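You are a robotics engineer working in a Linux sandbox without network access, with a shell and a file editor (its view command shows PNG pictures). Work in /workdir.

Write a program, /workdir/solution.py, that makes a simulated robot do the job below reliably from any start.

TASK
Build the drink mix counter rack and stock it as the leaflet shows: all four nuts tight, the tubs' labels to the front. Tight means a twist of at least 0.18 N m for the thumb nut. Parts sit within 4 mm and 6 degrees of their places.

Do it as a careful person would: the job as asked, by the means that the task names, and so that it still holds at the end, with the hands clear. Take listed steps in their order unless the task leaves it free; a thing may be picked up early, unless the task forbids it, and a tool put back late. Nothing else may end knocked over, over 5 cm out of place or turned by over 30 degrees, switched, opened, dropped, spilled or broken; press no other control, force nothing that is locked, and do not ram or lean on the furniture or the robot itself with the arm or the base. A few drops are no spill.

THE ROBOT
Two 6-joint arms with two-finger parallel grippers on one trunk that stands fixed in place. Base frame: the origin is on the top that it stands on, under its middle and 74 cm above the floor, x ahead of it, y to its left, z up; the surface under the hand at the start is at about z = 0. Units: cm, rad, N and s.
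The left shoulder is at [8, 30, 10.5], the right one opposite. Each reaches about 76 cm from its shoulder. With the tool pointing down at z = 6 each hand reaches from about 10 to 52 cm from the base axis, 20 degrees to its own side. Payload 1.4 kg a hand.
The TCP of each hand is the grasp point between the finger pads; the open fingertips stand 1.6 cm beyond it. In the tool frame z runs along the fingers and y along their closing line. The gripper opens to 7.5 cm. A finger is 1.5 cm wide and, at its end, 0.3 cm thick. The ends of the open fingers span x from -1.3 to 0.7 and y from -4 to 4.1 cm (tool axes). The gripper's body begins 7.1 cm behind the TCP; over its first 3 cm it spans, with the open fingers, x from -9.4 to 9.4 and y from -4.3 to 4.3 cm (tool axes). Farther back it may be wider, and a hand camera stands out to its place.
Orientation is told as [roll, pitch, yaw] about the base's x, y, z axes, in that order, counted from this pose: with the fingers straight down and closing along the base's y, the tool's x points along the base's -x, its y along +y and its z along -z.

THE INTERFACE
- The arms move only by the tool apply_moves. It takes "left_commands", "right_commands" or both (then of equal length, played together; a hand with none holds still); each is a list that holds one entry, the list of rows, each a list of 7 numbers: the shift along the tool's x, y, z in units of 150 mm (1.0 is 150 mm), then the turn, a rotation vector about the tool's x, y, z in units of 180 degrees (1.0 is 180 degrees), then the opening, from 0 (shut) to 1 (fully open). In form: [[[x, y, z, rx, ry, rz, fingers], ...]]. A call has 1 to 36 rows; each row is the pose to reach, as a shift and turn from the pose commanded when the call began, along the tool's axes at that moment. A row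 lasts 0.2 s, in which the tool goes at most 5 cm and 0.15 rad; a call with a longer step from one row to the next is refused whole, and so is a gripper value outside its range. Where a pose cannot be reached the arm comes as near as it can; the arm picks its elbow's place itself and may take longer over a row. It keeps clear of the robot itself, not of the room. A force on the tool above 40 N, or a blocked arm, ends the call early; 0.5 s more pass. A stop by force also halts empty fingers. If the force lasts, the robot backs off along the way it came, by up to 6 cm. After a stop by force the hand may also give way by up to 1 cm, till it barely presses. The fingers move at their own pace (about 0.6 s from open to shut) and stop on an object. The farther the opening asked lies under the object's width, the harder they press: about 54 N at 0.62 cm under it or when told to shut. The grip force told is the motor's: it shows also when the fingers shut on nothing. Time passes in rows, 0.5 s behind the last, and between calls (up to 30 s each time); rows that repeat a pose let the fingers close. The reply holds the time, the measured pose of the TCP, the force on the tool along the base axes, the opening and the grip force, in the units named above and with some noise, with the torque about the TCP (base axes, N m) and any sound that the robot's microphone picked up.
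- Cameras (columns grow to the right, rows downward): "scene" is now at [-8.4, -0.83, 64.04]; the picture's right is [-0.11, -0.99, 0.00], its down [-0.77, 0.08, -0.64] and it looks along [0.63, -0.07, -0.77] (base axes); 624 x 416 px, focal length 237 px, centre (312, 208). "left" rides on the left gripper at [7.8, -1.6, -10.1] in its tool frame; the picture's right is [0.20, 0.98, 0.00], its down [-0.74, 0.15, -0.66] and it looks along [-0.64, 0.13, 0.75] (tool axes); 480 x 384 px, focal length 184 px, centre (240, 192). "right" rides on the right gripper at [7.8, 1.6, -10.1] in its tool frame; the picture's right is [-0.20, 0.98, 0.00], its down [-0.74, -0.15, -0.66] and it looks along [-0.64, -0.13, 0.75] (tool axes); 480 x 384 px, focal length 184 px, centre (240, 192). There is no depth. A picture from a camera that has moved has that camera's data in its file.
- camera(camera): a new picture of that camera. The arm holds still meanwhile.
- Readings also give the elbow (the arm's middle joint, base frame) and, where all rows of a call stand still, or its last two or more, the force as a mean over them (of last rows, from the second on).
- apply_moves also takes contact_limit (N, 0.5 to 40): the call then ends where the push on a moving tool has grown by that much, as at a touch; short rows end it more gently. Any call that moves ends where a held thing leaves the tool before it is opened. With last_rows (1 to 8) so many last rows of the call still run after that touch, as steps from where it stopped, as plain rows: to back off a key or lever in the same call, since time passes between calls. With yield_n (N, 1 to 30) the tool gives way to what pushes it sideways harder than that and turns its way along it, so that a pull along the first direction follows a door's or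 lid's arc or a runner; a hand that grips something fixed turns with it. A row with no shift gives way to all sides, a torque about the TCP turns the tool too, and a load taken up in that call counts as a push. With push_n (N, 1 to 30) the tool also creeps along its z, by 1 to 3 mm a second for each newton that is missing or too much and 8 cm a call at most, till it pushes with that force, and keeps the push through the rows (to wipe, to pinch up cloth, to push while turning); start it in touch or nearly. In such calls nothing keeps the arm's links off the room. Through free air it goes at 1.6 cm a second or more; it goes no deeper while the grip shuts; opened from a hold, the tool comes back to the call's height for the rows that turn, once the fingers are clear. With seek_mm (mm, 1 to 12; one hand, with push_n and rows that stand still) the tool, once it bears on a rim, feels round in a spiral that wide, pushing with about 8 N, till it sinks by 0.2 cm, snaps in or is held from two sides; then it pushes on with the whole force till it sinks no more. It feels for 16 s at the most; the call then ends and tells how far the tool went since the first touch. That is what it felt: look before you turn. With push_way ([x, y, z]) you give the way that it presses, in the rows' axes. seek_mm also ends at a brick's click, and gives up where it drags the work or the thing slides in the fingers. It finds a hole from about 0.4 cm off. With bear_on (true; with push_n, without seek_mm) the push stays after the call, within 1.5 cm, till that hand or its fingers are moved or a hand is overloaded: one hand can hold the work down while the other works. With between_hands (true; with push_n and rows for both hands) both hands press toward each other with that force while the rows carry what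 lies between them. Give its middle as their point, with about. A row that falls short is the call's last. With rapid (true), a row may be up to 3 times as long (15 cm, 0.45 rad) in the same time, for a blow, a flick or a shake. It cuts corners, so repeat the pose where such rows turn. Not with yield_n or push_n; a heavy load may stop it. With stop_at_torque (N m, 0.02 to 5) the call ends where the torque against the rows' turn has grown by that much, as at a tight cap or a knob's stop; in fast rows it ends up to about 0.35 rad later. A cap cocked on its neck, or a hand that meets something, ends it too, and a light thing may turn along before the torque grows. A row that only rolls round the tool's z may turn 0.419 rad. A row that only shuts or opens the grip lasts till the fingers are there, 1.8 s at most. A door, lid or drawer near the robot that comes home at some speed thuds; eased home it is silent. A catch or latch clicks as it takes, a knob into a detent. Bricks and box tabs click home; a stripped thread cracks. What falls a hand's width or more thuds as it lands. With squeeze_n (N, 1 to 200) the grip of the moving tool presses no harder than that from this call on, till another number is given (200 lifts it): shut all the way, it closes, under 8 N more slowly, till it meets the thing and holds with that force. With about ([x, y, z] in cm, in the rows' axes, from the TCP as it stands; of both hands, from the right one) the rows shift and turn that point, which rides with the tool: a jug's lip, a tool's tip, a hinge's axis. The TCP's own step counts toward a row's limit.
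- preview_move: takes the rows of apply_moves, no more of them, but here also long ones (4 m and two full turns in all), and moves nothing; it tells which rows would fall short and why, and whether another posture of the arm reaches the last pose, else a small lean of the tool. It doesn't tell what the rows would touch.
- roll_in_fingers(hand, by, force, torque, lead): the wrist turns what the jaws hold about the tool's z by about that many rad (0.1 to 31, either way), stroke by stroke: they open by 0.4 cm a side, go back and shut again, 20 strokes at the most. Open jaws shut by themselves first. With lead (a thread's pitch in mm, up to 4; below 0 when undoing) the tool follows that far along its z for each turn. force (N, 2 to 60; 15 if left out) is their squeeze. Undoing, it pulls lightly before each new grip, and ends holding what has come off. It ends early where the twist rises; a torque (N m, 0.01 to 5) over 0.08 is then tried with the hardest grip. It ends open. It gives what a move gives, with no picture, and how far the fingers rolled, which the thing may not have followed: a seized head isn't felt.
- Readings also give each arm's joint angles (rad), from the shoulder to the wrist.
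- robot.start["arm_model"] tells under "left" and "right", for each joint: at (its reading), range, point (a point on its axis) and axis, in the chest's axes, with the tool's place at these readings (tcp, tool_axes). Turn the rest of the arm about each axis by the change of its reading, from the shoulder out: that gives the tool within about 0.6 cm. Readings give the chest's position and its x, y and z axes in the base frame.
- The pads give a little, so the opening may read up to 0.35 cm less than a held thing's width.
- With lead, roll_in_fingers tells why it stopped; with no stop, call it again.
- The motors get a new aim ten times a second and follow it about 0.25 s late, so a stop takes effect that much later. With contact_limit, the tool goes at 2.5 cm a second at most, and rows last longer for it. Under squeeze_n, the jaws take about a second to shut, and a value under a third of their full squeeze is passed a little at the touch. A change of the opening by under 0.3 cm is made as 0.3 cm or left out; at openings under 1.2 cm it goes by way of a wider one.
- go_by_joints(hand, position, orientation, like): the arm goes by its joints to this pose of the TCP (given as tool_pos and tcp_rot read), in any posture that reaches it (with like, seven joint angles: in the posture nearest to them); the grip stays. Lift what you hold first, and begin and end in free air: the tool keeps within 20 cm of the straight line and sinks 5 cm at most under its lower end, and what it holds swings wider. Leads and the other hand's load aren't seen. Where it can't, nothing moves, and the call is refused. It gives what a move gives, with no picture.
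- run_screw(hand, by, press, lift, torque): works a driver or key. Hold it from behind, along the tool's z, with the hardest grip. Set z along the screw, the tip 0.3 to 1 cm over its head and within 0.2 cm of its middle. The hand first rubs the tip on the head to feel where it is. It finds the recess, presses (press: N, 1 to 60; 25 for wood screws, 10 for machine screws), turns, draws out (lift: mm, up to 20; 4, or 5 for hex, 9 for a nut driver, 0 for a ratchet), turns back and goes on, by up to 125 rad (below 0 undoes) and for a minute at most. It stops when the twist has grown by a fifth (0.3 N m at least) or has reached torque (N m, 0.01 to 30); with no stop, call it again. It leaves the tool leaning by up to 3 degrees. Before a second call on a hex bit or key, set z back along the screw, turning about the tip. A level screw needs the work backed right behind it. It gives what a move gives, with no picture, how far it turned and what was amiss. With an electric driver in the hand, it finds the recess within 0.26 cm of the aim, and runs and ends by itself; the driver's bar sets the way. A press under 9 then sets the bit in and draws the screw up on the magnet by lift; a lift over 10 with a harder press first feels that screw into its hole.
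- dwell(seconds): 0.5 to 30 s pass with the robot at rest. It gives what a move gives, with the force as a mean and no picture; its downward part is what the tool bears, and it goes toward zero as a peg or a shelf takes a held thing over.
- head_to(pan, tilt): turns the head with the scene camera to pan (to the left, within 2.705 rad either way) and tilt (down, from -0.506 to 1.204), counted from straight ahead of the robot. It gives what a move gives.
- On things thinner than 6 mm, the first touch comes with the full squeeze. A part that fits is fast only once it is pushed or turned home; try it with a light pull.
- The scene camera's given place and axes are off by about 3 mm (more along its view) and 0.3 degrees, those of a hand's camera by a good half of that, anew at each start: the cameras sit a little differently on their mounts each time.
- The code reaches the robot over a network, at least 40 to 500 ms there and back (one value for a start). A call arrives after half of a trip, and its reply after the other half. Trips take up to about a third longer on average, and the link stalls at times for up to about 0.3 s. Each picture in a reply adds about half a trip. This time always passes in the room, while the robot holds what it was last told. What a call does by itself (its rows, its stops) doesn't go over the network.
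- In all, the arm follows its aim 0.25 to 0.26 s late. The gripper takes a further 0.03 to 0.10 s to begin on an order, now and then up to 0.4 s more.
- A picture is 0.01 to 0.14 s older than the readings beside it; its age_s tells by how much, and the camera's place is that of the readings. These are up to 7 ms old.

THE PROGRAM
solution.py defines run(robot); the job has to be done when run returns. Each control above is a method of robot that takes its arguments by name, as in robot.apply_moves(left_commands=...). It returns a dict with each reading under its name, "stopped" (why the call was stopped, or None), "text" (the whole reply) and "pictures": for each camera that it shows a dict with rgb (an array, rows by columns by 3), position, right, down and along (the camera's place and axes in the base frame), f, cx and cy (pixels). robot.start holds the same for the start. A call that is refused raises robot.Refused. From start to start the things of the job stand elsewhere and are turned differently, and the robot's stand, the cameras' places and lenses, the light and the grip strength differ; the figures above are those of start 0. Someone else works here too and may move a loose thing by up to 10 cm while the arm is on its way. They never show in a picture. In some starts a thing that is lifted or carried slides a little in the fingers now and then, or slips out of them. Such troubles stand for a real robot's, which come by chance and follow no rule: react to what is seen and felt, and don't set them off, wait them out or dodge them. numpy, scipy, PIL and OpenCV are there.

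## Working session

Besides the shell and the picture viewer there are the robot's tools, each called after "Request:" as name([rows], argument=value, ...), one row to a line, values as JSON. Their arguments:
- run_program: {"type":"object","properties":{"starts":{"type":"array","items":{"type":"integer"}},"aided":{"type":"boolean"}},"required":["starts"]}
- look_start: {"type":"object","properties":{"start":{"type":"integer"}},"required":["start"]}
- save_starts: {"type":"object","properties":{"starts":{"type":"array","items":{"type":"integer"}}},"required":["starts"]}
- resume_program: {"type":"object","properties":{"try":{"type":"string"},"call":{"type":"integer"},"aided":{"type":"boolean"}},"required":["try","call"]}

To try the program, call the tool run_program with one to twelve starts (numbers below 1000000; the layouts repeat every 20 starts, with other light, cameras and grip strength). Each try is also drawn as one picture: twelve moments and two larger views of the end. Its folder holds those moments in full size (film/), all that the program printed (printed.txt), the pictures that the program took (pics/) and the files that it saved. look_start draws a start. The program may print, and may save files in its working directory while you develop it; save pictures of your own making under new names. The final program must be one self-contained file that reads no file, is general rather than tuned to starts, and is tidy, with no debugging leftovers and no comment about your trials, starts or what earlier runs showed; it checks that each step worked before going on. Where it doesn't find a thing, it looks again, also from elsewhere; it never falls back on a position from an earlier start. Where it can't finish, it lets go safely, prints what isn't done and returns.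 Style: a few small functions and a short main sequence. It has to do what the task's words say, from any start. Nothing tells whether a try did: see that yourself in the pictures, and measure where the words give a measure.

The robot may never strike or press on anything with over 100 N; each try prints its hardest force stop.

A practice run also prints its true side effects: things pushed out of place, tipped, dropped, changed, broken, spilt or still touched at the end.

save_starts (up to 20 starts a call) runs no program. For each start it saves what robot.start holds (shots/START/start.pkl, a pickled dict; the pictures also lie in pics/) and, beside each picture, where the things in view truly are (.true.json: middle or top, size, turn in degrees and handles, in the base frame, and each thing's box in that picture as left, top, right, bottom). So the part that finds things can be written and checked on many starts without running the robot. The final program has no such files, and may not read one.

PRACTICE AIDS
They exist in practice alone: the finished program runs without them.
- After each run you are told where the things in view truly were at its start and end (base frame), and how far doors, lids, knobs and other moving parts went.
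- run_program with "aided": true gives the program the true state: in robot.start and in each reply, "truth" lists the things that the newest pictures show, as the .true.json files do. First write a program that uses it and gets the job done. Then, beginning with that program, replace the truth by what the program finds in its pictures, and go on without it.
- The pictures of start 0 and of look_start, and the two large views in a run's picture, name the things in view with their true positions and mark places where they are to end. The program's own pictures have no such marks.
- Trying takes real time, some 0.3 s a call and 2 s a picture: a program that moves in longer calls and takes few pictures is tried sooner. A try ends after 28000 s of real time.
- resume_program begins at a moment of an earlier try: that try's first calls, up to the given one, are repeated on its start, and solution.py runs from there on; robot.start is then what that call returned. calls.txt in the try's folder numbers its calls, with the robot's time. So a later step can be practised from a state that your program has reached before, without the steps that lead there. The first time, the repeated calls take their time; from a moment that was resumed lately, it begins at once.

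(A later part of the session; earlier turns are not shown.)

```bash
cd /workdir && cat src/f_handle.py src/g_steps.py
```

```text
# ---------------------------------------------------------------- looking

def viewpoints(world, arm, point, distance, margin, count=500):
    """Free motor angles from which the hand's camera has that point in the open half of its picture, and its places."""
    T = np.array([pointing((0, 0, 0), arm.bearing(point) + yaw, pitch, roll) for yaw, pitch, roll
                  in RANDOM.uniform((-80, -5, -20), (80, 85, 20), (count, 3)) * DEG])
    rays = arm.lens.rays(RANDOM.uniform((170, 70), (310, 140), (count, 2)))
    rays *= distance * RANDOM.uniform(0.85, 1.2, (count, 1)) / norm(rays, axis=1, keepdims=True)
    T[:, :3, 3] = point - (T[:, :3, :3] @ carry(arm.true_mount(), rays)[..., None])[..., 0]
    Q, room = arm.solve(T)
    good = room > 0.08
    if good.any():
        good[good] = world.clearance(arm, Q[good], cap=margin) >= margin
    return Q[good], (T[good] @ arm.true_mount())[:, :3, 3]


def go_and_see(world, arm, points, distance=20, margin=2.5, facing=None):
    """Takes the hand's camera to where these points show, if possible from the side that `facing` points to."""
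    middle, other = points.mean(0), world.other(arm)
    for farther in (1, 1.4, 1.9):
        Q, eyes = viewpoints(world, arm, middle, distance * farther, margin)
        if len(Q):
            break
    else:
        raise Trouble(f"the {arm.side} hand finds no place to look from")
    Q, eyes, balls = Q[:60], eyes[:60], other.balls(other.q, other.gap)[0]
    merit = np.array([1 - hidden(eye, points, world.solids(), balls).mean() for eye in eyes])
    if facing is None:
        merit -= 0.05 * norm(Q - arm.q, axis=1)
    else:
        merit += 0.5 * (eyes - middle) @ facing / norm(eyes - middle, axis=1)
    world.go(arm, Q[np.argsort(-merit)[:3]], min(margin, 4))


def top_of(thing):
    return carry(thing.pose(), thing.shape.points[:: 1 + len(thing.shape.points) // 40] + [0, 0, 0.1])


def shows(world, arm, wanted):
    """Takes a picture; true if the part is in it. Loose parts that are not at their places are sought near them."""
    view = world.view(arm)
    seen = world.study(view, [wanted])
    for thing in world.things:
        sighting, is_wanted = seen.get(thing), wanted.rides_on(thing) and not (wanted in seen and seen[wanted].fits)
        gone = sighting and sighting.plain() and sighting.count > 35 and sighting.quality < 0.3
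        if thing.parent is None and (gone or is_wanted and not (sighting and sighting.fits)):
            if search(world, view, thing, 13) and is_wanted:
                seen = world.study(view, [wanted])
    return wanted in seen and seen[wanted].fits


def nearer_arm(world, place):
    return min(world.arms, key=lambda arm: norm(arm.pivots[0, :2] - place[:2]))


def sweep(world, things):
    """Searches the table for these parts with the hands' cameras. Returns those not found."""
    for x, y in itertools.product((16, 42), (20, 38, 0, -20, -40)):
        if things and world.right_end < y < world.left_end:
            arm = world.work_with(nearer_arm(world, np.array([x, y])))
            go_and_see(world, arm, grid((x - 5, x + 5), (y - 5, y + 5), [1]), 30)
            view = world.view(arm)
            world.study(view)
            things = [thing for thing in things if not search(world, view, thing)]
    return things


def find_again(world, thing):
    """Looks for a part that is not where it was: near by, then from the head, then everywhere."""
    thing = thing.parent if isinstance(thing.parent, Thing) and thing.parent.kind == "holder" else thing
    thing.attach(None)
    thing.missing, last = True, thing.place() * [1, 1, 0]
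    arm = world.work_with(nearer_arm(world, last))
    go_and_see(world, arm, last + ring(6, 1.5), 30)
    view = world.view(arm)
    world.study(view)
    if not search(world, view, thing, 16):
        world.park(arm)
        if survey(world, [thing]) and sweep(world, [thing]):
            raise Trouble(f"a {thing} is not to be found")


def calibrate(world, arm):
    """Looks at the parts from several sides, till the arm's model agrees with the pictures."""
    world.work_with(arm)
    targets = sorted((t for t in world.things if not t.parent and not t.lost),
                     key=lambda t: norm(t.place()[:2] - arm.pivots[0, :2]))
    base, good = world.all("base")[0], 0
    for k, target in enumerate([base, base, *targets[:8:2], base, *targets[1:8:2], base]):
        distance, margin = (36, 7) if good < 1 else (27, 5) if good < 3 else (20, 3)
        go_and_see(world, arm, top_of(target), distance, margin, np.array([0, arm.sign * (-1) ** k * 0.6, 0]))
        view = world.view(arm)
        seen = world.study(view)
        good += sum(s.count for s in seen.values() if s.fits) > 150
        if base in seen and seen[base].fits and Colours(world, view).front_shows(base) < -0.15:
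            base.put(None, base.pose() @ turn(z=np.pi), ON_TABLE)
            world.study(view)
        if good >= 7:
            return
    if good < 4:
        raise Trouble(f"the {arm.side} hand's camera does not make out the parts")


# ---------------------------------------------------------------- taking and setting down

# For each kind: its width between the fingers, how much wider they open, and the squeeze.
GRIPS = {"base": (2.14, 1.8, 200), "frame": (1.2, 1.6, 200), "shelf": (5.6, 1.5, 200), "sign": (0.4, 2.0, 200),
         "nut": (2.54, 1.2, 200), "tub": (4.26, 1.2, 25)}
BACK, ABOVE, RELEASE = 6.0, 2.5, 0.7
IN_HAND = spread((0.2, 0.08, 0.2), (1.2, 3, 1.2))


def touching(point, depth, yaw, pitch):
    """A tool pose whose fingertips reach that far past the point."""
    return pointing(point, yaw * DEG, pitch * DEG) @ shift(z=depth - TIP)


def grasps(kind):
    """Tool poses in the part's frame, each with a cost."""
    around, pairs = range(0, 360, 15), itertools.product
    if kind == "base":
        return [(touching((x, y, 2.05), 0.7, yaw, pitch), pitch / 60)
                for x, y, yaw, pitch in pairs((-SPAN, SPAN), (-6.5, 0, 7), (-90, 90), (0, 15, 30))]
    if kind == "frame":
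        return [(touching((0, 0.2, 8.6), 1.6, 90, pitch), abs(pitch - 30) / 60) for pitch in range(10, 55, 5)]
    if kind == "shelf":
        return [(touching((side * 3, 0, 1.1), 0.8, 90 + side * 90, pitch), pitch / 60)
                for side, pitch in pairs((-1, 1), range(0, 40, 5))]
    if kind == "sign":
        return [(touching((side * x, 0, 6.2), 1.2, 90 + side * 90, pitch), x / 20 + pitch / 100)
                for side, x, pitch in pairs((-1, 1), (2, 4, 6), range(20, 55, 5))]
    if kind == "nut":
        return [(touching((0, 0, 1.1), 0.75, yaw, pitch), pitch / 40) for yaw, pitch in pairs(around, (0, 15, 30, 40))]
    return [(touching((0, 0, 5.4), 1.2, yaw, pitch), pitch / 100) for yaw, pitch in pairs(around, range(0, 55, 10))]


def ease(world, arm, thing, tools, spare=None):
    """How well the arm gets to each of these tool poses to take or leave the part: 0 to 2, or -inf."""
    width, wider, _ = GRIPS[thing.kind]
    tools = np.reshape(tools, (-1, 4, 4))
    Q, room = arm.solve(np.stack([tools, shift(z=ABOVE) @ tools, tools @ shift(z=-ABOVE)], 1))
    Q, room, clear = Q.reshape(-1, 3, 6), room.reshape(-1, 3).min(1), np.full(len(tools), -1.0)
    if (room > 0.01).any():
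        clear[room > 0.01] = world.clearance(arm, Q[room > 0.01].reshape(-1, 6), width + (spare or wider), [thing],
                                             bare=True, cap=1.0).reshape(-1, 3).min(1)
    return np.where(clear > 0, np.minimum(room / 0.25, 1) + np.minimum(clear, 1), -np.inf)


class Plan(NamedTuple):
    merit: float
    thing: Thing
    arm: Arm = None
    grasp: np.ndarray = None
    goal: np.ndarray = None


def best_of(plans):
    return max(plans, key=lambda plan: plan.merit)


def best_plan(world, thing, goals):
    """The best plan for moving the part to one of the goals, which are (pose, cost)."""
    plans, held = [Plan(-np.inf, thing)], isinstance(thing.parent, Arm)
    holds, costs = map(np.array, zip(*([(inv(thing.mean), 0)] if held else grasps(thing.kind))))
    for arm in [] if not goals else [thing.parent] if held else world.arms:
        poses, goal_costs = map(np.array, zip(*goals))
        taking = np.array([9.0]) if held else ease(world, arm, thing, thing.pose() @ holds) - costs
        chosen = [k for k in np.argsort(-taking)[:max(8, 1500 // len(poses))] if taking[k] > -np.inf]
        if chosen:
            leaving = ease(world, arm, thing, poses @ holds[chosen, None], RELEASE).reshape(len(chosen), -1)
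            merits = taking[chosen, None] + leaving - goal_costs
            k, goal = np.unravel_index(merits.argmax(), merits.shape)
            plans.append(Plan(merits[k, goal], thing, arm, holds[chosen[k]], poses[goal]))
    return best_of(plans)


def reach(world, arm, *tools):
    """Goes to the first of these tool poses that is free and within reach."""
    Q, room = arm.solve(np.array(tools))
    if room.max() < 0:
        raise Trouble(f"the {arm.side} hand cannot reach there")
    merit = np.minimum(room, 0.02) * 200 + world.clearance(arm, Q, cap=0.5)
    world.go(arm, [Q[k] for k in np.argsort(-merit, kind="stable") if room[k] >= 0])


def holds_it(arm, thing):
    return -0.45 < arm.gap - GRIPS[thing.kind][0] < 0.3


def close_in(world, arm, thing, grasp):
    """Grips the part, after looking whether it is still there."""
    width, wider, squeeze = GRIPS[thing.kind]
    arm.grip(width + wider)
    planned = thing.pose() @ grasp
    reach(world, arm, *[planned @ shift(z=-back) for back in (BACK, 4, ABOVE)])
    if not shows(world, arm, thing):
        find_again(world, thing)
        raise Trouble(f"a {thing} was not at its place")
    if norm((thing.pose() @ grasp - planned)[:3] * [10, 10, 10, 1]) > 2.5:
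        raise Trouble(f"a {thing} has been moved")
    arm.slide(thing.pose() @ grasp @ shift(z=-ABOVE))
    if not shows(world, arm, thing) or arm.miss(thing.pose() @ grasp @ shift(z=-ABOVE)) > 1.2:
        raise Trouble(f"a {thing} has been moved")
    arm.settle(thing.pose() @ grasp @ shift(z=-ABOVE), 0.3)
    arm.advance(thing.pose() @ grasp)
    if arm.miss(thing.pose() @ grasp) < 1.2:
        arm.settle(thing.pose() @ grasp, 0.2)
    if arm.miss(thing.pose() @ grasp) > 0.6:
        raise Trouble(f"the fingers do not get round a {thing}")
    arm.grip(0, squeeze)
    if not holds_it(arm, thing):
        raise Trouble(f"the fingers missed a {thing}")


def take(world, plan):
    merit, thing, arm, grasp, _ = plan
    if merit == -np.inf:
        raise Trouble(f"neither hand can take a {thing} to its place")
    if thing.parent is not arm:
        close_in(world, world.work_with(arm), thing, grasp)
        thing.clasp(arm, grasp, IN_HAND)
        thing.placed, thing.clues = False, thing.clues * 0.5
        arm.slide(shift(z=ABOVE) @ arm.pose(), 0.7)
    check_load(world, arm, thing)


def let_go(world, arm, thing, parent, play):
    """Leaves the part with its new parent, and draws the hand back."""
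    arm.grip(GRIPS[thing.kind][0] + RELEASE)
    thing.attach(parent)
    thing.play = play
    back_off(world, arm)


def back_off(world, arm):
    """Draws the empty hand back by the freest of a few straight ways."""
    here = arm.pose()
    ends = [end for way in (4.5, 3) for end in (here @ shift(z=-way), shift(z=way) @ here,
                                                shift(z=way / 2) @ here @ shift(z=-way / 2) @ turn(y=-0.12))]
    Q, room = arm.solve([between(here, end, part) for end in ends for part in (0.3, 0.6, 1)], arm.q)
    merits = np.minimum(world.clearance(arm, Q), [0.2, 0.5, 1] * len(ends)) + 10 * np.minimum(room, 0)
    arm.slide(ends[np.argmax(merits.reshape(-1, 3).sum(1) - 0.01 * np.arange(len(ends)))], 0.8)


def check_load(world, arm, thing):
    """Looks how the part lies in the fingers, in which it may have slid."""
    if not holds_it(arm, thing):
        raise Trouble(f"a {thing} slipped out of the fingers")
    other = world.other(arm)
    thing.loosen(thing.play * 0.3)
    if not any([shows(world, eye, thing) for eye in ([arm] if other.is_parked() else [other, arm])]):
        raise Trouble(f"a {thing} does not show in the fingers")


def carry_over(world, arm, thing, goal, height):
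    """Carries the held part to a little over that height above the goal, which is a function giving its pose."""
    reach(world, arm, *[shift(z=height + more) @ goal() @ inv(thing.mean) for more in (2.5, 1.2, 0.3)])
    check_load(world, arm, thing)


def lay(thing):
    """Tells the filter that the part lies flat on the table."""
    thing.loosen(spread(0.1, 1))
    thing.pin(planar(*thing.place()[:2], yaw_of(thing.pose())), spread((99, 99, 0.03), (0.1, 0.1, 999)))


def move_on_table(world, plan):
    _, thing, arm, _, goal = plan
    take(world, plan)
    carry_over(world, arm, thing, lambda: goal, 0.5)
    arm.slide(shift(z=0.8) @ goal @ inv(thing.mean))
    arm.advance(shift(z=-0.1) @ goal @ inv(thing.mean))
    let_go(world, arm, thing, None, ON_TABLE)
    lay(thing)
    if not shows(world, arm, thing):
        find_again(world, thing)


def free_spots(world, thing, user, avoid=np.empty((0, 3)), count=25):
    """Poses on the table, with costs, from which that arm can take the part with its fingers straight down."""
    places = grid(np.arange(8, 44, 2.0), np.arange(world.right_end + 4, world.left_end - 4, 2.0), [0])
    distance = norm(places[:, :2] - user.pivots[0, :2], axis=1)
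    places = places[(distance > 16) & (distance < 39)]
    yaws = [yaw_of(thing.pose())] if thing.shape.round else yaw_of(thing.pose()) + np.arange(-90, 91, 30) * DEG
    poses = np.array([planar(x, y, yaw) for x, y, _ in places for yaw in yaws])
    points = thing.shape.points[::3] @ poses[:, :3, :3].transpose(0, 2, 1) + poses[:, None, :3, 3]
    room = world.gaps(np.pad(points, ((0, 0), (0, 0), (0, 1))), [thing])
    if len(avoid):
        room = np.minimum(room, KDTree(avoid[:, :2]).query(points[..., :2])[0].min(1) - 1)
    costs = (5 - room) * 0.5 + norm(poses[:, :3, 3] - thing.place(), axis=1) / 40
    return [(poses[k], costs[k]) for k in np.argsort(costs)[:count * 3:3] if room[k] > 1.5]


# ---------------------------------------------------------------- the steps

def look_around(world):
    """Swings the arms aside, finds the parts and calibrates both arms by them."""
    for arm in world.arms:
        arm.slide(arm.ahead(arm.bearing(arm.pose()[:3, 3]), 24, 22, 32 * DEG), 3)
        arm.travel(arm.solve([arm.ahead(arm.sign * 80 * DEG, 24, 24, 36 * DEG), arm.parked()])[0], 3.8)
    missing = survey(world, expect_parts(world))
    base, holder = world.all("base")[0], world.all("holder")[0]
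    if base.lost or holder.lost:
        raise Trouble("the base or the frames are not to be found")
    if Colours(world, world.view(world.head)).front_shows(base) < 0:
        base.put(None, base.pose() @ turn(z=np.pi), ON_TABLE)
    world.fence()
    for arm in world.arms:
        calibrate(world, arm)
    if missing and sweep(world, missing):
        raise Trouble("not all parts are to be found")


def stud_top(side, level):
    """In the base's frame."""
    y, z = STEPS[level]
    return np.array([side * SPAN, CHANNEL_Y + y, PLATE + z + STUD])


def nut_room(arm, places):
    """The room left in the arm's joints with a nut upright over these stud tops."""
    return arm.solve([pointing(place + [0, 0, 2.6], arm.bearing(place)) for place in places])[1]


def base_gaps(world, ways, without):
    """How near the base comes to anything at these (x, y, yaw)."""
    points = SHAPES["base"].middles[SHAPES["base"].middles[:, 2] < 1.2][::2]
    balls = np.array([carry(planar(*way), points) for way in ways])
    return world.gaps(np.pad(balls, ((0, 0), (0, 0), (0, 1))), without)


def choose_site(world, base):
    """Where the rack faces the robot, stands free, and has each stud and channel within a hand's reach."""
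    sites = grid(np.arange(15, 28, 1.5), np.arange(-9, 10, 1.5), np.array([-100, -90, -80]) * DEG)
    poses, nuts, shelves = np.array([planar(*site) for site in sites]), world.all("nut"), world.all("shelf")
    studs = np.concatenate([carry(T, [stud_top(side, level) for side in (-1, 1) for level in STEPS]) for T in poses])
    room = np.max([nut_room(arm, studs) for arm in world.arms], axis=0).reshape(-1, 4).min(1)
    for side in (-1, 1):
        room = np.minimum(room, world.left.solve(poses @ touching((side * SPAN, 0, 13), 1.4, 90, 30))[1])
    room = np.minimum(room, world.left.solve(poses @ touching((-4, SLOT_Y, 29), 1.2, 0, 50))[1] / 2)
    fixed, loose = base_gaps(world, sites, [base, *nuts, *shelves]), base_gaps(world, sites, [base, *nuts])
    merit = (np.minimum(room / DEG, 6) + np.minimum(fixed, 3) + 2 * np.clip(loose, 0, 2)
             - 0.1 * abs(sites[:, 0] - 21) - 6 * abs(sites[:, 2] + np.pi / 2))
    merit[(room < 1.5 * DEG) | (fixed < 1)] = -np.inf
    if merit.max() == -np.inf:
        raise Trouble("there is no room to build the rack")
    return sites[merit.argmax()]


def base_way(world, base, site):
    """Poses along a free way for sliding the base; nuts, and if need be shelves and tubs, are to be cleared off it."""
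    start, weights = np.r_[base.place()[:2], site[2] + wrap(yaw_of(base.pose()) - site[2])], np.array([1, 1, 14])
    nodes = between_rows(start, site, RANDOM.random(1000)) + RANDOM.normal(size=(1000, 3)) * [4, 5, 0.25]
    for kinds in (["nut"], ["nut", "shelf"], ["nut", "shelf", "tub"]):
        without = [t for t in world.things if t.kind in kinds or t is base]
        if base_gaps(world, [site], without)[0] > 0.8:
            corners = WayFinder(start, site, weights, lambda ways: base_gaps(world, ways, without), 1.8).find(lambda: nodes)
            if corners is not None:
                return np.array([planar(*way) for a, b in zip(corners, corners[1:])
                                 for way in np.linspace(a, b, int(norm((b - a) * weights)) + 2)[1:]])
    raise Trouble("there is no free way for the base")


def clear_way(world, base, way):
    """Sets aside what lies in the base's way. Nuts go to the arm that will need them."""
    swept = np.concatenate([carry(T, base.shape.points) for T in [*way[::2], way[-1]]])
    near_site = KDTree(carry(way[-1], base.shape.points)[:, :2])

    def in_way(thing):
        points = carry(thing.pose(), thing.shape.points)[:, :2]
        beside_rack = thing.kind == "nut" and near_site.query(points)[0].min() < 2.5
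        return beside_rack or KDTree(swept[:, :2]).query(points)[0].min() < (1.5 if thing.kind == "nut" else 0.8)

    loose = [t for t in world.things if t.kind in ("nut", "shelf", "tub") and not t.lost]
    for thing in sorted(filter(in_way, loose), key=lambda t: t.place()[1]):
        ready = sum(nearer_arm(world, t.place()) is world.right and not in_way(t) for t in world.all("nut"))
        needed = sum(carry(way[-1], stud_top(side, level))[1] < 3 for side in (-1, 1) for level in STEPS)
        for user in world.arms[::-1] if thing.kind != "nut" or ready < needed else world.arms:
            plan = best_plan(world, thing, free_spots(world, thing, user, swept))
            if plan.merit > -np.inf:
                break
        move_on_table(world, plan)


def sliding_grasps(world, arm, base, way):
    """For each grasp of a channel: its merit, the grasp, which of the way's poses it reaches, and the arm's balls."""
    gap = GRIPS["base"][0] + RELEASE
    for grasp, cost in grasps("base"):
        taking = ease(world, arm, base, base.pose() @ grasp)[0]
        if taking > -np.inf:
            Q, room = arm.solve(np.r_[[base.pose()], way] @ grasp)
            good = (room[1:] > 0.12) & (abs(np.diff(Q, axis=0)).max(1) < 0.4)
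            good &= world.clearance(arm, Q[1:], gap, [base], bare=True) > 0.8
            yield taking - cost, grasp, good, arm.balls(Q[1:], gap)[:, ::2]


def plan_drag(world, base, way):
    """A grasp for each hand, one on either channel, and how many of the way's poses they reach together."""
    best = (-np.inf, 0, None)
    for left, right in itertools.product(*[list(sliding_grasps(world, arm, base, way)) for arm in world.arms]):
        (x, y), good = left[1][:2, 3] + right[1][:2, 3], left[2] & right[2]
        merit = left[0] + right[0] - abs(y) / 6
        if abs(x) < 1 and merit + np.argmin(np.r_[good, False]) > best[0]:
            count = np.argmin(np.r_[good & (ball_gaps(left[3], right[3]) > 4), False])
            best = max(best, (merit + count, count, (left[1], right[1])), key=lambda option: option[0])
    if best[1] < min(3, len(way)):
        raise Trouble("the hands cannot slide the base on")
    return best[1:]


def pulling(tool, lag):
    """The command under which the soft arm keeps this tool pose while its tip is held back by that much."""
    at = shift(*tool[:3, 3])
    return shift(*lag) @ shift(z=0.2 * norm(lag)) @ at @ turn(*np.cross(lag, [0, 0, 1]) / 26) @ inv(at) @ tool


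def drag(world, base, way):
    """Slides the heavy base with both hands, as far along the way as one grip allows."""
    count, holds = plan_drag(world, base, way)
    world.park(world.right)
    for arm, grasp in zip(world.arms, holds):
        close_in(world, arm, base, grasp)
    holds, lags = inv(base.pose()) @ [arm.pose() for arm in world.arms], np.zeros((2, 3))
    for k, goal in enumerate([*way[1:count:2], *[way[count - 1]] * 4]):
        aims = {arm: arm.solve(pulling(goal @ hold, lag), arm.q)[0] for arm, hold, lag in zip(world.arms, holds, lags)}
        stopped = move(aims)
        places = np.array([arm.pose()[:3, 3] for arm in world.arms])
        misses = ((goal @ holds)[:, :3, 3] - places) * [1, 1, 0]
        held = all(holds_it(arm, base) for arm in world.arms)
        if stopped or not held or abs(misses).max() > 6 or 2 * k >= count and abs(misses).max() < 0.3:
            break
        across = (places[0] - places[1]) / norm(places[0] - places[1])
        lags += misses
        lags -= np.outer([0.5, -0.5], across) * ((lags[0] - lags[1]) @ across)
        lags /= max(1, norm(lags, axis=1).max() / 7)
    now, then = places[0] - places[1], holds[0, :3, 3] - holds[1, :3, 3]
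    reached = planar(*places.mean(0)[:2], np.arctan2(now[1], now[0]) - np.arctan2(then[1], then[0]))
    move({arm: [arm.q] for arm in world.arms})
    base.put(None, reached @ shift(*-holds[:, :2, 3].mean(0)), ON_TABLE * 1.5)
    for arm in world.arms:
        arm.grip(GRIPS["base"][0] + RELEASE)
    for arm in world.arms:
        back_off(world, arm)
    if not shows(world, world.right, base):
        find_again(world, base)


def set_base(world):
    base = world.all("base")[0]
    site = choose_site(world, base)
    for _ in range(8):
        if norm(base.place()[:2] - site[:2]) < 0.8 and abs(wrap(yaw_of(base.pose()) - site[2])) < 4 * DEG:
            base.placed = True
            return
        way = base_way(world, base, site)
        clear_way(world, base, way)
        drag(world, base, way)
    raise Trouble("the base does not get to its place")
```

```bash
cd /workdir && cat src/h_build.py src/i_nuts.py src/j_tubs.py src/k_main.py
```

```text
# ---------------------------------------------------------------- fitting the parts

def offset(thing, goal):
    """How the part lies against the goal, as a twist in the goal's axes."""
    return to_twist(inv(goal) @ thing.pose())


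def about(point, motion):
    return shift(*point) @ motion @ shift(*-np.array(point))


def watch(world, arm, points, facing):
    """Brings the other hand's camera to where it sees these points of the work."""
    go_and_see(world, world.other(arm), points, 19, 3, facing)


def enter(world, arm, thing, way, corner, depth):
    """Lowers the held part till that corner of it is in its fit; way(height) gives its pose with the corner that
    high above the rim. Where it lands on the rim, it is lifted and aimed anew."""
    def tool(height):
        return way(height) @ inv(thing.mean)

    def miss():
        return carry(thing.pose(), corner) - carry(way(0), corner)

    for _ in range(8):
        arm.slide(tool(0.6))
        check_load(world, arm, thing)
        arm.settle(tool(0.35), 0.1)
        log("   hover", miss(), offset(thing, way(0)) / spread(1, 1))
        arm.advance(tool(-depth))
        check_load(world, arm, thing)
        log("   down ", miss(), offset(thing, way(0)) / spread(1, 1))
        if miss()[2] < -0.3:
            return
        arm.advance(way(0.5) @ inv(way(0)) @ arm.pose())
    raise Trouble(f"a {thing} does not go in")


def leave(world, arm, thing, goal, play):
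    """Lets go of a part of the rack, and looks whether it stays at its place."""
    base, other = world.all("base")[0], world.other(arm)
    let_go(world, arm, thing, base, play)
    thing.put(base, inv(base.pose()) @ goal, play * 2)
    seen = not other.is_parked() and shows(world, other, thing) or shows(world, arm, thing)
    log("   end  ", offset(thing, goal) / spread(1, 1), seen)
    if not seen and not inspect(world, thing):
        thing.missing = True
        raise Trouble(f"a {thing} is not at its place")
    thing.placed = True


def inspect(world, thing):
    """Looks at a part of the rack from the front; true if it shows where it is taken to be."""
    for arm in sorted(world.arms, key=lambda arm: norm(arm.pivots[0, :2] - thing.place()[:2])):
        go_and_see(world, world.work_with(arm), top_of(thing), 18, 3, -world.all("base")[0].pose()[:3, 1])
        if shows(world, arm, thing):
            return True
    return False


IN_CHANNEL = spread((0.08, 0.1, 0.03), (0.15, 0.6, 0.4))


def fit_frame(world, side):
    base, local = world.all("base")[0], shift(side * SPAN, CHANNEL_Y, PLATE)
    frames = [t for t in world.all("frame") if not t.placed]
    plan = best_of(best_plan(world, t, [(base.pose() @ local, 0.5 * k)]) for k, t in enumerate(frames))
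    frame, arm = plan.thing, plan.arm
    depth, corner = CHANNEL_TOP - PLATE, (0, 8.5, 0)

    def goal(y=0.0, z=0.0, tilt=0.0):
        return base.pose() @ local @ shift(0, y, z) @ about(corner, turn(x=-tilt * DEG))

    take(world, plan)
    carry_over(world, arm, frame, lambda: goal(-0.8, depth, 4.5), 0)
    watch(world, arm, carry(goal(), grid([0], (-8, -4, 0, 4, 8), (2, 5))), -side * base.pose()[:3, 0])
    enter(world, arm, frame, lambda height: goal(-0.8, depth + height, 4.5), corner, 1.0)
    for y, z, tilt in ((0.6, 0.7, 4.5), (0.5, 0.2, 0), (0, -0.6, 0)):
        arm.advance(goal(y, z, tilt) @ inv(frame.mean))
        check_load(world, arm, frame)
        log("   step ", offset(frame, goal()) / spread(1, 1))
    leave(world, arm, frame, goal(), IN_CHANNEL)


def frame_at(world, side):
    """The frame that stands on this side of the base."""
    return max((t for t in world.all("frame") if t.placed), key=lambda t: side * t.mean[0, 3])


def stud(world, side, level):
    """The pose of a stud's foot."""
    return frame_at(world, side).pose() @ shift(0, *STEPS[level])


def across(left, right):
    """The level pose half way between two places, with its x toward the second."""
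    return planar(*(left + right)[:2] / 2, np.arctan2(*(right - left)[1::-1]), (left + right)[2] / 2)


def slanting(side, first, second, inward=0.0):
    """A pose across the rack, raised by `first` over the frame on that side and by `second` over the other."""
    return shift(-side * inward, 0, (first + second) / 2) @ turn(y=side * (second - first) / (2 * SPAN))


def take_across(world, kind, home):
    """Takes a part that goes across the rack either way round. Returns the arm, the part, the rack's side on which
    the hand's camera will be, and the part's turn."""
    goals = [(home @ turn(z=angle), 0) for angle in (0, np.pi)]
    plan = best_of(best_plan(world, thing, goals) for thing in world.all(kind) if not thing.placed)
    take(world, plan)
    flip = inv(home) @ plan.goal
    log("   plan", plan.merit, plan.arm.side, (flip @ plan.grasp)[0, 3], lean_of(plan.grasp @ DOWN) / DEG)
    return plan.arm, plan.thing, np.sign((flip @ plan.grasp)[0, 0]), flip


ON_STUDS = spread((0.08, 0.08, 0.03), (0.3, 0.15, 0.4))


def fit_shelf(world, level):
    def home():
        return across(*[stud(world, side, level)[:3, 3] for side in (-1, 1)])

    arm, shelf, side, flip = take_across(world, "shelf", home())

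    def goal(first, second):
        return home() @ slanting(side, first, second) @ flip

    carry_over(world, arm, shelf, lambda: goal(STUD, STUD + 1.2), 0)
    watch(world, arm, carry(home(), grid(-side * np.array([4, 8, 10.7, 12.5]), (-2.8, 0, 2.8), [STUD + 1])), -home()[:3, 1])
    holes = carry(flip, [(side * SPAN, 0, 0), (-side * SPAN, 0, 0)])
    for frame in world.all("frame"):
        frame.play = spread((0.08, 0.1, 0.03), (0.15, 1.5, 0.4))
    enter(world, arm, shelf, lambda height: goal(STUD + height, STUD + height + 1.2), holes[0], 0.8)
    enter(world, arm, shelf, lambda height: goal(STUD - 0.9, STUD + height), holes[1], 0.9)
    arm.advance(goal(-0.4, -0.4) @ inv(shelf.mean))
    check_load(world, arm, shelf)
    log("   in   ", offset(shelf, goal(0, 0)) / spread(1, 1))
    leave(world, arm, shelf, goal(0, 0), ON_STUDS)


IN_SLOTS = spread((0.12, 0.06, 0.04), (0.8, 0.15, 0.2))


def fit_sign(world):
    def home():
        return across(*[carry(frame_at(world, side).pose(), (0, SLOT_Y, SLOT_BOTTOM - NOTCH)) for side in (-1, 1)])

    depth = POST_TOP - SLOT_BOTTOM
    arm, sign, side, flip = take_across(world, "sign", home() @ shift(z=depth))

    def goal(first, second, inward=0.0):
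        return home() @ about((0, 0, NOTCH), slanting(side, first, second, inward)) @ flip

    carry_over(world, arm, sign, lambda: goal(depth, depth + 2.6, 0.6), 0)
    watch(world, arm, carry(home(), grid(-side * np.array([4, 8, 10.7, 12.5]), [0], (3, 5, 8))),
          -home()[:3, 1] - side * home()[:3, 0])
    ears = carry(flip, [(side * SPAN, 0, NOTCH), (-side * SPAN, 0, NOTCH)])
    enter(world, arm, sign, lambda height: goal(depth + height, depth + height + 2.6, 0.6), ears[0], 0.9)
    arm.advance(goal(1.6, depth + 1.7, -0.35) @ inv(sign.mean))
    enter(world, arm, sign, lambda height: goal(1.6, depth + height, -0.35), ears[1], 1.0)
    for waypoint in ((1.6, 1.7, 0.5), (0.1, 1.7, 0.5), (0, 1.7, -0.5), (-0.4, -0.5, -0.3)):
        arm.advance(goal(*waypoint) @ inv(sign.mean))
        check_load(world, arm, sign)
        log("   step ", offset(sign, goal(*waypoint)) / spread(1, 1))
    leave(world, arm, sign, goal(0, 0), IN_SLOTS)


# ---------------------------------------------------------------- the nuts

ON_STUD = spread((0.05, 0.05, 0.2), (1, 1, 0.1))
LOOSE_GAP, THREAD, TWIST = GRIPS["nut"][0] + 0.8, 0.1, 0.3


def turned(place, cost=0.0):
    """Goals for a round part at that place, in all turns."""
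    return [(shift(*place) @ turn(z=yaw), cost) for yaw in np.arange(0, 360, 15) * DEG]


def nut_on(world, side, level):
    foot = stud(world, side, level)[:3, 3]
    return next((t for t in world.all("nut") if t.placed and norm(t.place() - foot) < 2), None)


def set_nut(world, side, level):
    """Puts a nut over the stud; if none can be taken there at once, one is first brought to the nearer arm."""
    def top():
        return stud(world, side, level)[:3, 3] + [0, 0, STUD]

    nuts, user = [t for t in world.all("nut") if not t.placed], nearer_arm(world, top())
    plan = best_of(best_plan(world, t, turned(top() - [0, 0, 0.8])) for t in nuts)
    if plan.merit < 0.5:
        spots = {t: [goal for T, cost in free_spots(world, t, user, count=6) for goal in turned(T[:3, 3], cost)]
                 for t in nuts}
        move_on_table(world, best_of(best_plan(world, t, spots[t]) for t in nuts))
        plan = best_of(best_plan(world, t, turned(top() - [0, 0, 0.8])) for t in nuts)
    _, nut, arm, _, goal = plan
    log("   plan", plan.merit, arm and arm.side, arm and lean_of(plan.grasp @ DOWN) / DEG)

    def way(height):
        return shift(*top()) @ shift(z=height) @ turn(z=yaw_of(goal))

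    take(world, plan)
    carry_over(world, arm, nut, lambda: way(0), 0)
    enter(world, arm, nut, way, (0, 0, 0), 0.9)
    leave(world, arm, nut, way(-0.75), ON_STUD)


def nut_tool(foot, yaw, tips=0.65):
    """The tool round the stud with this foot, its tips that high above the shelf."""
    return touching(foot + [0, 0, SHELF_FLOOR + tips], 0, yaw / DEG, 0)


def free_turn(world, arm, nut, foot):
    """The widest range of yaws in which the hand can work the nut on the stud with this foot."""
    yaws = arm.bearing(foot) + np.arange(-120, 121, 5) * DEG
    good = np.ones(len(yaws), bool)
    for tips in (0.65, 2.2):
        Q, room = arm.solve([nut_tool(foot, yaw, tips) for yaw in yaws])
        good &= (room > 0.02) & (world.clearance(arm, Q, LOOSE_GAP, [nut], bare=True) > 0.25)
    runs = np.flatnonzero(np.diff(np.r_[0, good, 0])).reshape(-1, 2)
    first, last = max(runs, key=lambda run: run[1] - run[0], default=(0, 1))
    return yaws[first], yaws[last - 1]


def stroke(arm, foot, high, low, pace):
    """Grips the nut and turns it from the high yaw to the low one, pressing lightly, then opens and goes back.
    Returns how far it turned, and whether the twist ended it."""
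    arm.opening = 0
    stopped = arm.follow([arm.q, *arm.line(nut_tool(foot, low, 0.45), 1, pace)], False,
                         rapid=pace > 0.14, stop_at_torque=TWIST)
    gap, miss = arm.gap, norm(arm.pose()[:2, 3] - foot[:2])
    went = wrap(high - yaw_of(arm.pose() @ DOWN))
    log("   stroke", round(went / DEG), stopped and stopped[:60], gap, round(miss, 2), arm.reply[arm.side + "_torque"])
    if abs(gap - GRIPS["nut"][0]) > 0.4 or miss > 0.9:
        raise Trouble("the fingers lost a nut while turning it")
    arm.opening = LOOSE_GAP
    arm.follow([arm.q, *arm.line(nut_tool(foot, high), 1, 0.27)], rapid=True)
    return went, "torque" in (stopped or "")


def fit_nut(world, side, level):
    """Runs a nut down its stud, till it sits on the shelf and twice withstands the twist."""
    def foot():
        return stud(world, side, level)[:3, 3]

    def height():
        nut.loosen(spread((0.02, 0.02, 0.15), 0.1))
        if not shows(world, arm, nut):
            raise Trouble("a nut does not show on its stud")
        log("   height", round(nut.place()[2] - foot()[2] - SHELF_FLOOR, 2))
        return nut.place()[2] - foot()[2] - SHELF_FLOOR

    if not nut_on(world, side, level):
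        set_nut(world, side, level)
    nut = nut_on(world, side, level)
    ranges = {arm: free_turn(world, arm, nut, foot()) for arm in world.arms}
    arm = max(ranges, key=lambda arm: np.ptp(ranges[arm]))
    low, high = ranges[arm]
    if high - low < 25 * DEG:
        raise Trouble("neither hand can turn a nut")
    world.work_with(arm).grip(LOOSE_GAP)
    reach(world, arm, *[nut_tool(foot(), high, tips) for tips in (3, 2.3)])
    height()
    arm.settle(nut_tool(foot(), high, 2.3), 0.2)
    arm.advance(nut_tool(foot(), high))
    turns, firm = 0, 0
    while firm < 2:
        above, until = height(), turns + 1.4
        while turns < until and firm < 2:
            arm.settle(nut_tool(foot(), high), 0.35)
            near = above - (turns + 1.4 - until) * THREAD < 0.12
            went, twisted = stroke(arm, foot(), high, low, 0.1 if near or firm else 0.27)
            turns, firm = turns + max(went / (2 * np.pi), 0.05), firm + 1 if twisted and (not firm or went < 0.8) else twisted
        if turns > 11:
            raise Trouble("a nut does not come tight")
    if height() > 0.15:
        raise Trouble("a nut jams above the shelf")
    back_off(world, arm)


# ---------------------------------------------------------------- the tubs

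STOCK = {"upper": "lemon", "lower": "orange"}
IN_POCKET = spread((0.1, 0.1, 0.03), (0.2, 0.2, 1))


def pocket(world, level, place):
    """The pose of a tub that stands in that pocket with its label to the front."""
    shelf = across(*[stud(world, side, level)[:3, 3] for side in (-1, 1)])
    return shelf @ shift(place * POCKET, 0, SHELF_FLOOR)


def find_label(world, tub):
    """Looks at the tub's wall, if need be from several sides, till its turn is known well enough to plan by."""
    for facing in ((-1, 0, -1), (-0.5, 1, -1), (-0.5, -1, -1)):
        if label_doubt(tub) > 25:
            arm = world.work_with(nearer_arm(world, tub.place()))
            go_and_see(world, arm, carry(tub.pose(), ring(2.3, 2.5)), 18, 3, np.array(facing))
            if not shows(world, arm, tub):
                find_again(world, tub)


def staging_plan(world, tub, goal):
    """A plan for setting the tub down, turned so that it can then be taken to the goal, or more nearly so."""
    holds, costs = map(np.array, zip(*grasps("tub")))
    goals = []
    for arm in world.arms:
        leaving = ease(world, arm, tub, goal @ holds, RELEASE) - costs
        for spot, cost in free_spots(world, tub, arm, count=4) if leaving.max() > -np.inf else ():
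            good = np.argsort(-leaving)[:8]
            poses = np.array([T for T, _ in turned(spot[:3, 3])])
            merits = (ease(world, arm, tub, poses[:, None] @ holds[good]).reshape(len(poses), -1) + leaving[good]).max(1)
            rest = cdist(np.arange(24)[:, None], np.arange(-24, 48)[:, None]) * 0.4 + 4 * (np.eye(24, 72, 24) == 0)
            goals += zip(poses, cost - (np.tile(merits, 3) - rest).max(1))
    return best_plan(world, tub, [goal for goal in goals if goal[1] < np.inf])


def stock(world, level, place):
    """Sets a tub of the right flavour into that pocket, with its label to the front."""
    def way(height):
        return shift(z=height + 1.4) @ pocket(world, level, place)

    goal = pocket(world, level, place)
    tubs = [t for t in world.all("tub", STOCK[level]) if not t.placed]
    tubs = [t for t in tubs if norm(t.place() - goal[:3, 3]) < 2] or tubs
    for tub in tubs:
        find_label(world, tub)
    plan = best_of(best_plan(world, t, [(goal, 0)]) for t in tubs)
    for _ in range(3):
        log("   plan", plan.merit, plan.arm and plan.arm.side, [label_doubt(t) for t in tubs])
        if plan.merit < 0.8:
            staging = best_of(staging_plan(world, t, goal) for t in tubs)
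            if staging.merit > -np.inf:
                move_on_table(world, staging)
                plan = best_plan(world, staging.thing, [(goal, 0)])
    _, tub, arm, _, _ = plan
    take(world, plan)
    carry_over(world, arm, tub, lambda: way(0), 0)
    enter(world, arm, tub, way, (0, 0, 0), 0.9)
    arm.settle(way(-1.1) @ inv(tub.mean), 0.15)
    arm.advance(way(-1.6) @ inv(tub.mean))
    leave(world, arm, tub, tub.pose(), IN_POCKET)
    log("   tub  ", offset(tub, pocket(world, level, place)) / spread(1, 1), label_doubt(tub))


# ---------------------------------------------------------------- the job

def recover(world):
    """Frees the hands after a trouble, and finds what they have lost. Frames and the sign stay in the hand."""
    lost = []
    for arm in world.arms:
        held = next(iter(world.load(arm)), None)
        if held and holds_it(arm, held):
            if world.clearance(arm, arm.q)[0] < 1:
                arm.slide(shift(z=3) @ arm.pose(), 0.6)
            continue
        if held:
            held.attach(None)
            held.missing = True
            lost.append(held)
        if arm.opening == 0:
            arm.grip(arm.gap + 1)
        if world.clearance(arm, arm.q)[0] < 1:
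            back_off(world, arm)
    for thing in world.things:
        if isinstance(thing.parent, Arm) and thing.kind in NEEDED:
            move_on_table(world, best_plan(world, thing, free_spots(world, thing, thing.parent)))
    for thing in world.things:
        if thing.missing:
            find_again(world, thing)


def attempt(world, step, *arguments):
    """Does the step; after a trouble it clears up and tries anew."""
    for tries in range(6):
        try:
            if tries:
                recover(world)
            return step(world, *arguments)
        except (Trouble, world.robot.Refused) as trouble:
            last = trouble
            log("TROUBLE", step.__name__, trouble)
    raise Trouble(last)
```

```bash
cd /workdir && cat dev/dev.py dev/x2.py; cat tools/lg.sh; cat tools/ld.py
```

```text
# ================================================================ DEV
import time, pickle, os
KINDS = {"counter rack base": "base", "side frame": "frame", "header sign": "sign", "small shelf": "shelf",
         "thumb nut": "nut", "lemon drink mix tub": "tub", "orange drink mix tub": "tub", "frame holder": "holder"}
np.set_printoptions(precision=2, suppress=True, linewidth=170)


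def truth_list(truth):
    out = []
    for e in truth:
        k = KINDS.get(e["name"])
        if k:
            c = np.array(e["centre"], float)
            T = planar(c[0], c[1], e["yaw"] * DEG, c[2] - e["size"][2] / 2)
            out.append((k, e["name"].split()[0] if k == "tub" else None, T, e))
    return out


def overlay(view, seen, name, scale=2, gamma=0.7):
    im = cv2.resize((255 * (view.rgb[:, :, ::-1] / 255.) ** gamma).astype(np.uint8), None, fx=scale, fy=scale, interpolation=cv2.INTER_CUBIC)
    for t, s in seen.items():
        s.update()
        col = (0, 255, 0) if s.fits else (0, 0, 255)
        for p, d in zip(s.pixels, s.tangents):
            a, b = ((p + 0.5 + k * d * 0.6) * scale - 0.5 for k in (-1, 1))
            cv2.line(im, tuple(np.rint(a * 16).astype(int)), tuple(np.rint(b * 16).astype(int)), col, 1, cv2.LINE_AA, 4)
    cs, _ = cv2.findContours(np.uint8(~view.free), cv2.RETR_LIST, cv2.CHAIN_APPROX_SIMPLE)
    cv2.polylines(im, [c * scale for c in cs], True, (255, 0, 255), 1)
    cv2.imwrite(name, im)
    return im


import sys, types, traceback
_mod = sys.modules.setdefault("soldev", types.ModuleType("soldev"))
for _c in (World, Belief, Thing, Head, Arm, Lens, Shape):
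    _c.__module__ = "soldev"; setattr(_mod, _c.__name__, _c)
LOG = open("dev.txt", "w") if os.path.basename(os.getcwd())[:1].isdigit() else open(os.devnull, "w")
STATE = dict(calls=0, pics=0, world=None, t=0, truth=None)


def log(*a):
    print(f"[{STATE['calls']} {STATE['t']:.0f}s]", *a, file=LOG, flush=True)


class Spy:
    def __init__(self, robot):
        self._r, self.start, self.Refused = robot, robot.start, robot.Refused

    def __getattr__(self, name):
        if name.startswith("_"): raise AttributeError(name)
        def call(**k):
            r = getattr(self._r, name)(**k)
            STATE["calls"] += 1
            STATE["t"] = r.get("t", STATE["t"])
            if r.get("truth"): STATE["truth"] = r["truth"]
            side = "left" if "left_commands" in k or k.get("hand") == "left" else "right"
            opts = {a: b for a, b in k.items() if "commands" not in a}
            if "out of reach" in r.get("text", "") or r.get("stopped") or name == "roll_in_fingers" or "push_n" in k or "sound" in r.get("text", "").lower():
                log("  CALL", name, opts, r.get("stopped"), r.get(side + "_ft_force"), r.get(side + "_torque"), r.get(side + "_finger_gap"),
                    {a: b for a, b in r.items() if not a.startswith(("left", "right", "chest", "head", "truth", "text", "pictures", "stopped", "taken")) and a != "t"})
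                if "out of reach" in r.get("text", "") or r.get("stopped") or name == "roll_in_fingers" or "seek_mm" in k:
                    log("  TEXT", " | ".join(l for l in r.get("text", "").split("\n") if not l.startswith(("left_", "right_", "chest", "head", "t:", "right joints", "left joints", "stops so")) or "reach" in l)[:700])
            return r
        return call


def errors(world, things):
    """Estimate minus truth, against the base where there is one."""
    if not STATE["truth"]: return ""
    TL, out = truth_list(STATE["truth"]), []
    for t in things:
        c = [(norm(np.array(e["centre"]) - carry(t.pose(), (0, 0, e["size"][2] / 2))), i) for i, (k, fl, T, e) in enumerate(TL) if k == t.kind]
        if c:
            e = TL[min(c)[1]][3]
            d = carry(t.pose(), (0, 0, e["size"][2] / 2)) - e["centre"]
            out.append(f"{t.kind}{d} y{wrap(yaw_of(t.pose()) - e['yaw'] * DEG) / DEG:.0f} t{lean_of(t.pose()) / DEG:.1f}/{e.get('tilt')}")
    return " ".join(out)


_study = World.study
def study(self, view, wanted=()):
    c0 = view.owner.camera_pose()
    seen = _study(self, view, wanted)
    e = to_twist(inv(c0) @ view.owner.camera_pose())
    STATE["pics"] += 1
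    overlay(view, seen, f"o{STATE['pics']:03d}.jpg")
    pickle.dump(dict(rgb=view.rgb, cam=view.owner.camera_pose(), f=view.focal, c=view.centre, free=view.free, truth=STATE["truth"],
                     things=[(t.kind, t.flavour, t.pose(), t.placed) for t in self.things]), open(f"r{STATE['pics']:03d}.pkl", "wb")) if STATE.get("rec") else 0
    tot = sum(s.count for s in seen.values()) or 1
    log(f"  o{STATE['pics']} {view.owner.side} d{norm(e[:3]):.2f},{norm(e[3:]) / DEG:.2f} fit {sum(s.count for s in seen.values() if s.fits)}/{tot}",
        " ".join(f"{t.kind}:{seen[t].count}:{seen[t].quality:.2f}" for t in seen if t in wanted or not seen[t].fits and seen[t].count > 45),
        errors(self, [*wanted, *self.all("base")]) if wanted else "")
    return seen
World.study = study


MOVES = open("moves.txt", "w") if LOG.name == "dev.txt" else LOG
_move = move
def move(aims, **options):
    r = _move(aims, **options)
    for self, rows in aims.items():
        want = self.poses(rows[-1])[0]
        T, k = self.pose(), self.side
        print(f"[{STATE['calls']} {STATE['t']:.0f}s] {k[0]} n{len(rows)} at{T[:3, 3]} tilt{lean_of(T @ DOWN) / DEG:.1f} cmd-meas{want[:3, 3] - T[:3, 3]} dq{np.round((rows[-1] - self.q) / DEG, 1)} F{self.reply[k + '_ft_force']} T{self.reply[k + '_torque']} gap{self.gap}",
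              *options.values(), "STOP" if r else "", file=MOVES, flush=True)
    return r


def traced(name):
    f = globals()[name]
    def g(*a, **k):
        log(name, *[x.side if isinstance(x, Arm) else f"{x}@{x.place()}" if isinstance(x, Thing) else x for x in [b for y in a for b in (y[1:3] if isinstance(y, Plan) else [y])] if isinstance(x, (Arm, Thing, str, int))])
        r = f(*a, **k)
        if isinstance(r, np.ndarray) and r.size < 7 or isinstance(r, (bool, float)): log("  ->", r)
        return r
    g.__name__ = name
    globals()[name] = g


def checkpoint(world, name):
    robot = world.robot
    for o in (world, *world.arms): o.robot = None
    pickle.dump((world, STATE, robot.start["head pan, tilt"]), open(f"state_{name}.pkl", "wb"))
    for o in (world, *world.arms): o.robot = robot
    log("CHECKPOINT", name); print("checkpoint", name, STATE["calls"], STATE["t"])


def restore(robot, path):
    world, state, pan = pickle.load(open(path, "rb"))
    STATE.update(state)
    spy = Spy(robot); spy.start = {**robot.start, "head pan, tilt": pan}
    for o in (world, *world.arms): o.robot = spy
    for t in world.things: t.shape = SHAPES[t.kind]; t.clues = getattr(t, 'clues', 0.0)
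    for a in world.arms: a.friction = getattr(a, 'friction', FRICTION)
    world.fixtures = [(Shape(np.stack([s.low, s.high], 2), s.rounds, spacing=20), T) for s, T in world.fixtures]
    world.fixtures[1:3] = [(ARM_PLATE, T) for _, T in world.fixtures[1:3]]
    if "t" in robot.start and "left_tool_pos" in robot.start:
        for a in world.arms:
            lead = a.lead; a.read(robot.start); a.lead = lead
    return world


for _n in "close_in let_go move_on_table find_again search drag choose_site calibrate sweep carry_over enter fit_frame fit_shelf set_nut fit_nut inspect fit_sign stock recover".split():
    if _n in globals(): traced(_n)
def run(robot):
    w = World(Spy(robot))
    try:
        look_around(w); checkpoint(w, 'look')
        STATE["rec"] = 1
        for tub in sorted(w.all("tub"), key=lambda t: t.place()[1]):
            arm = w.work_with(nearer_arm(w, tub.place()))
            go_and_see(w, arm, carry(tub.pose(), ring(2.3, 2.5)), 17, 3, np.array([-1, 0, -1.0]))
            shows(w, arm, tub)
        STATE["rec"] = 0
        attempt(w, set_base); checkpoint(w, 'base')
        for side in (1, -1): attempt(w, fit_frame, side)
        for level in STEPS: attempt(w, fit_shelf, level)
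        attempt(w, fit_sign); checkpoint(w, 'sign')
    except Exception:
        traceback.print_exc(file=sys.stdout, limit=-3); checkpoint(w, 'fail')
#!/bin/bash
# lg.sh run [grep -v pattern]
cut -c1-400 /workdir/runs/$1*/dev.txt | sed 's/base\[.*//; s/array//g; s/, */ /g; s/  */ /g' | grep -v "${2:-ZZZ}" | cut -c1-${W:-200}
import sys,pickle,time,glob
exec(open('/workdir/tools/sol.py').read())
def load(path):
    class R: start={};Refused=Exception
    return restore(R,path)
```

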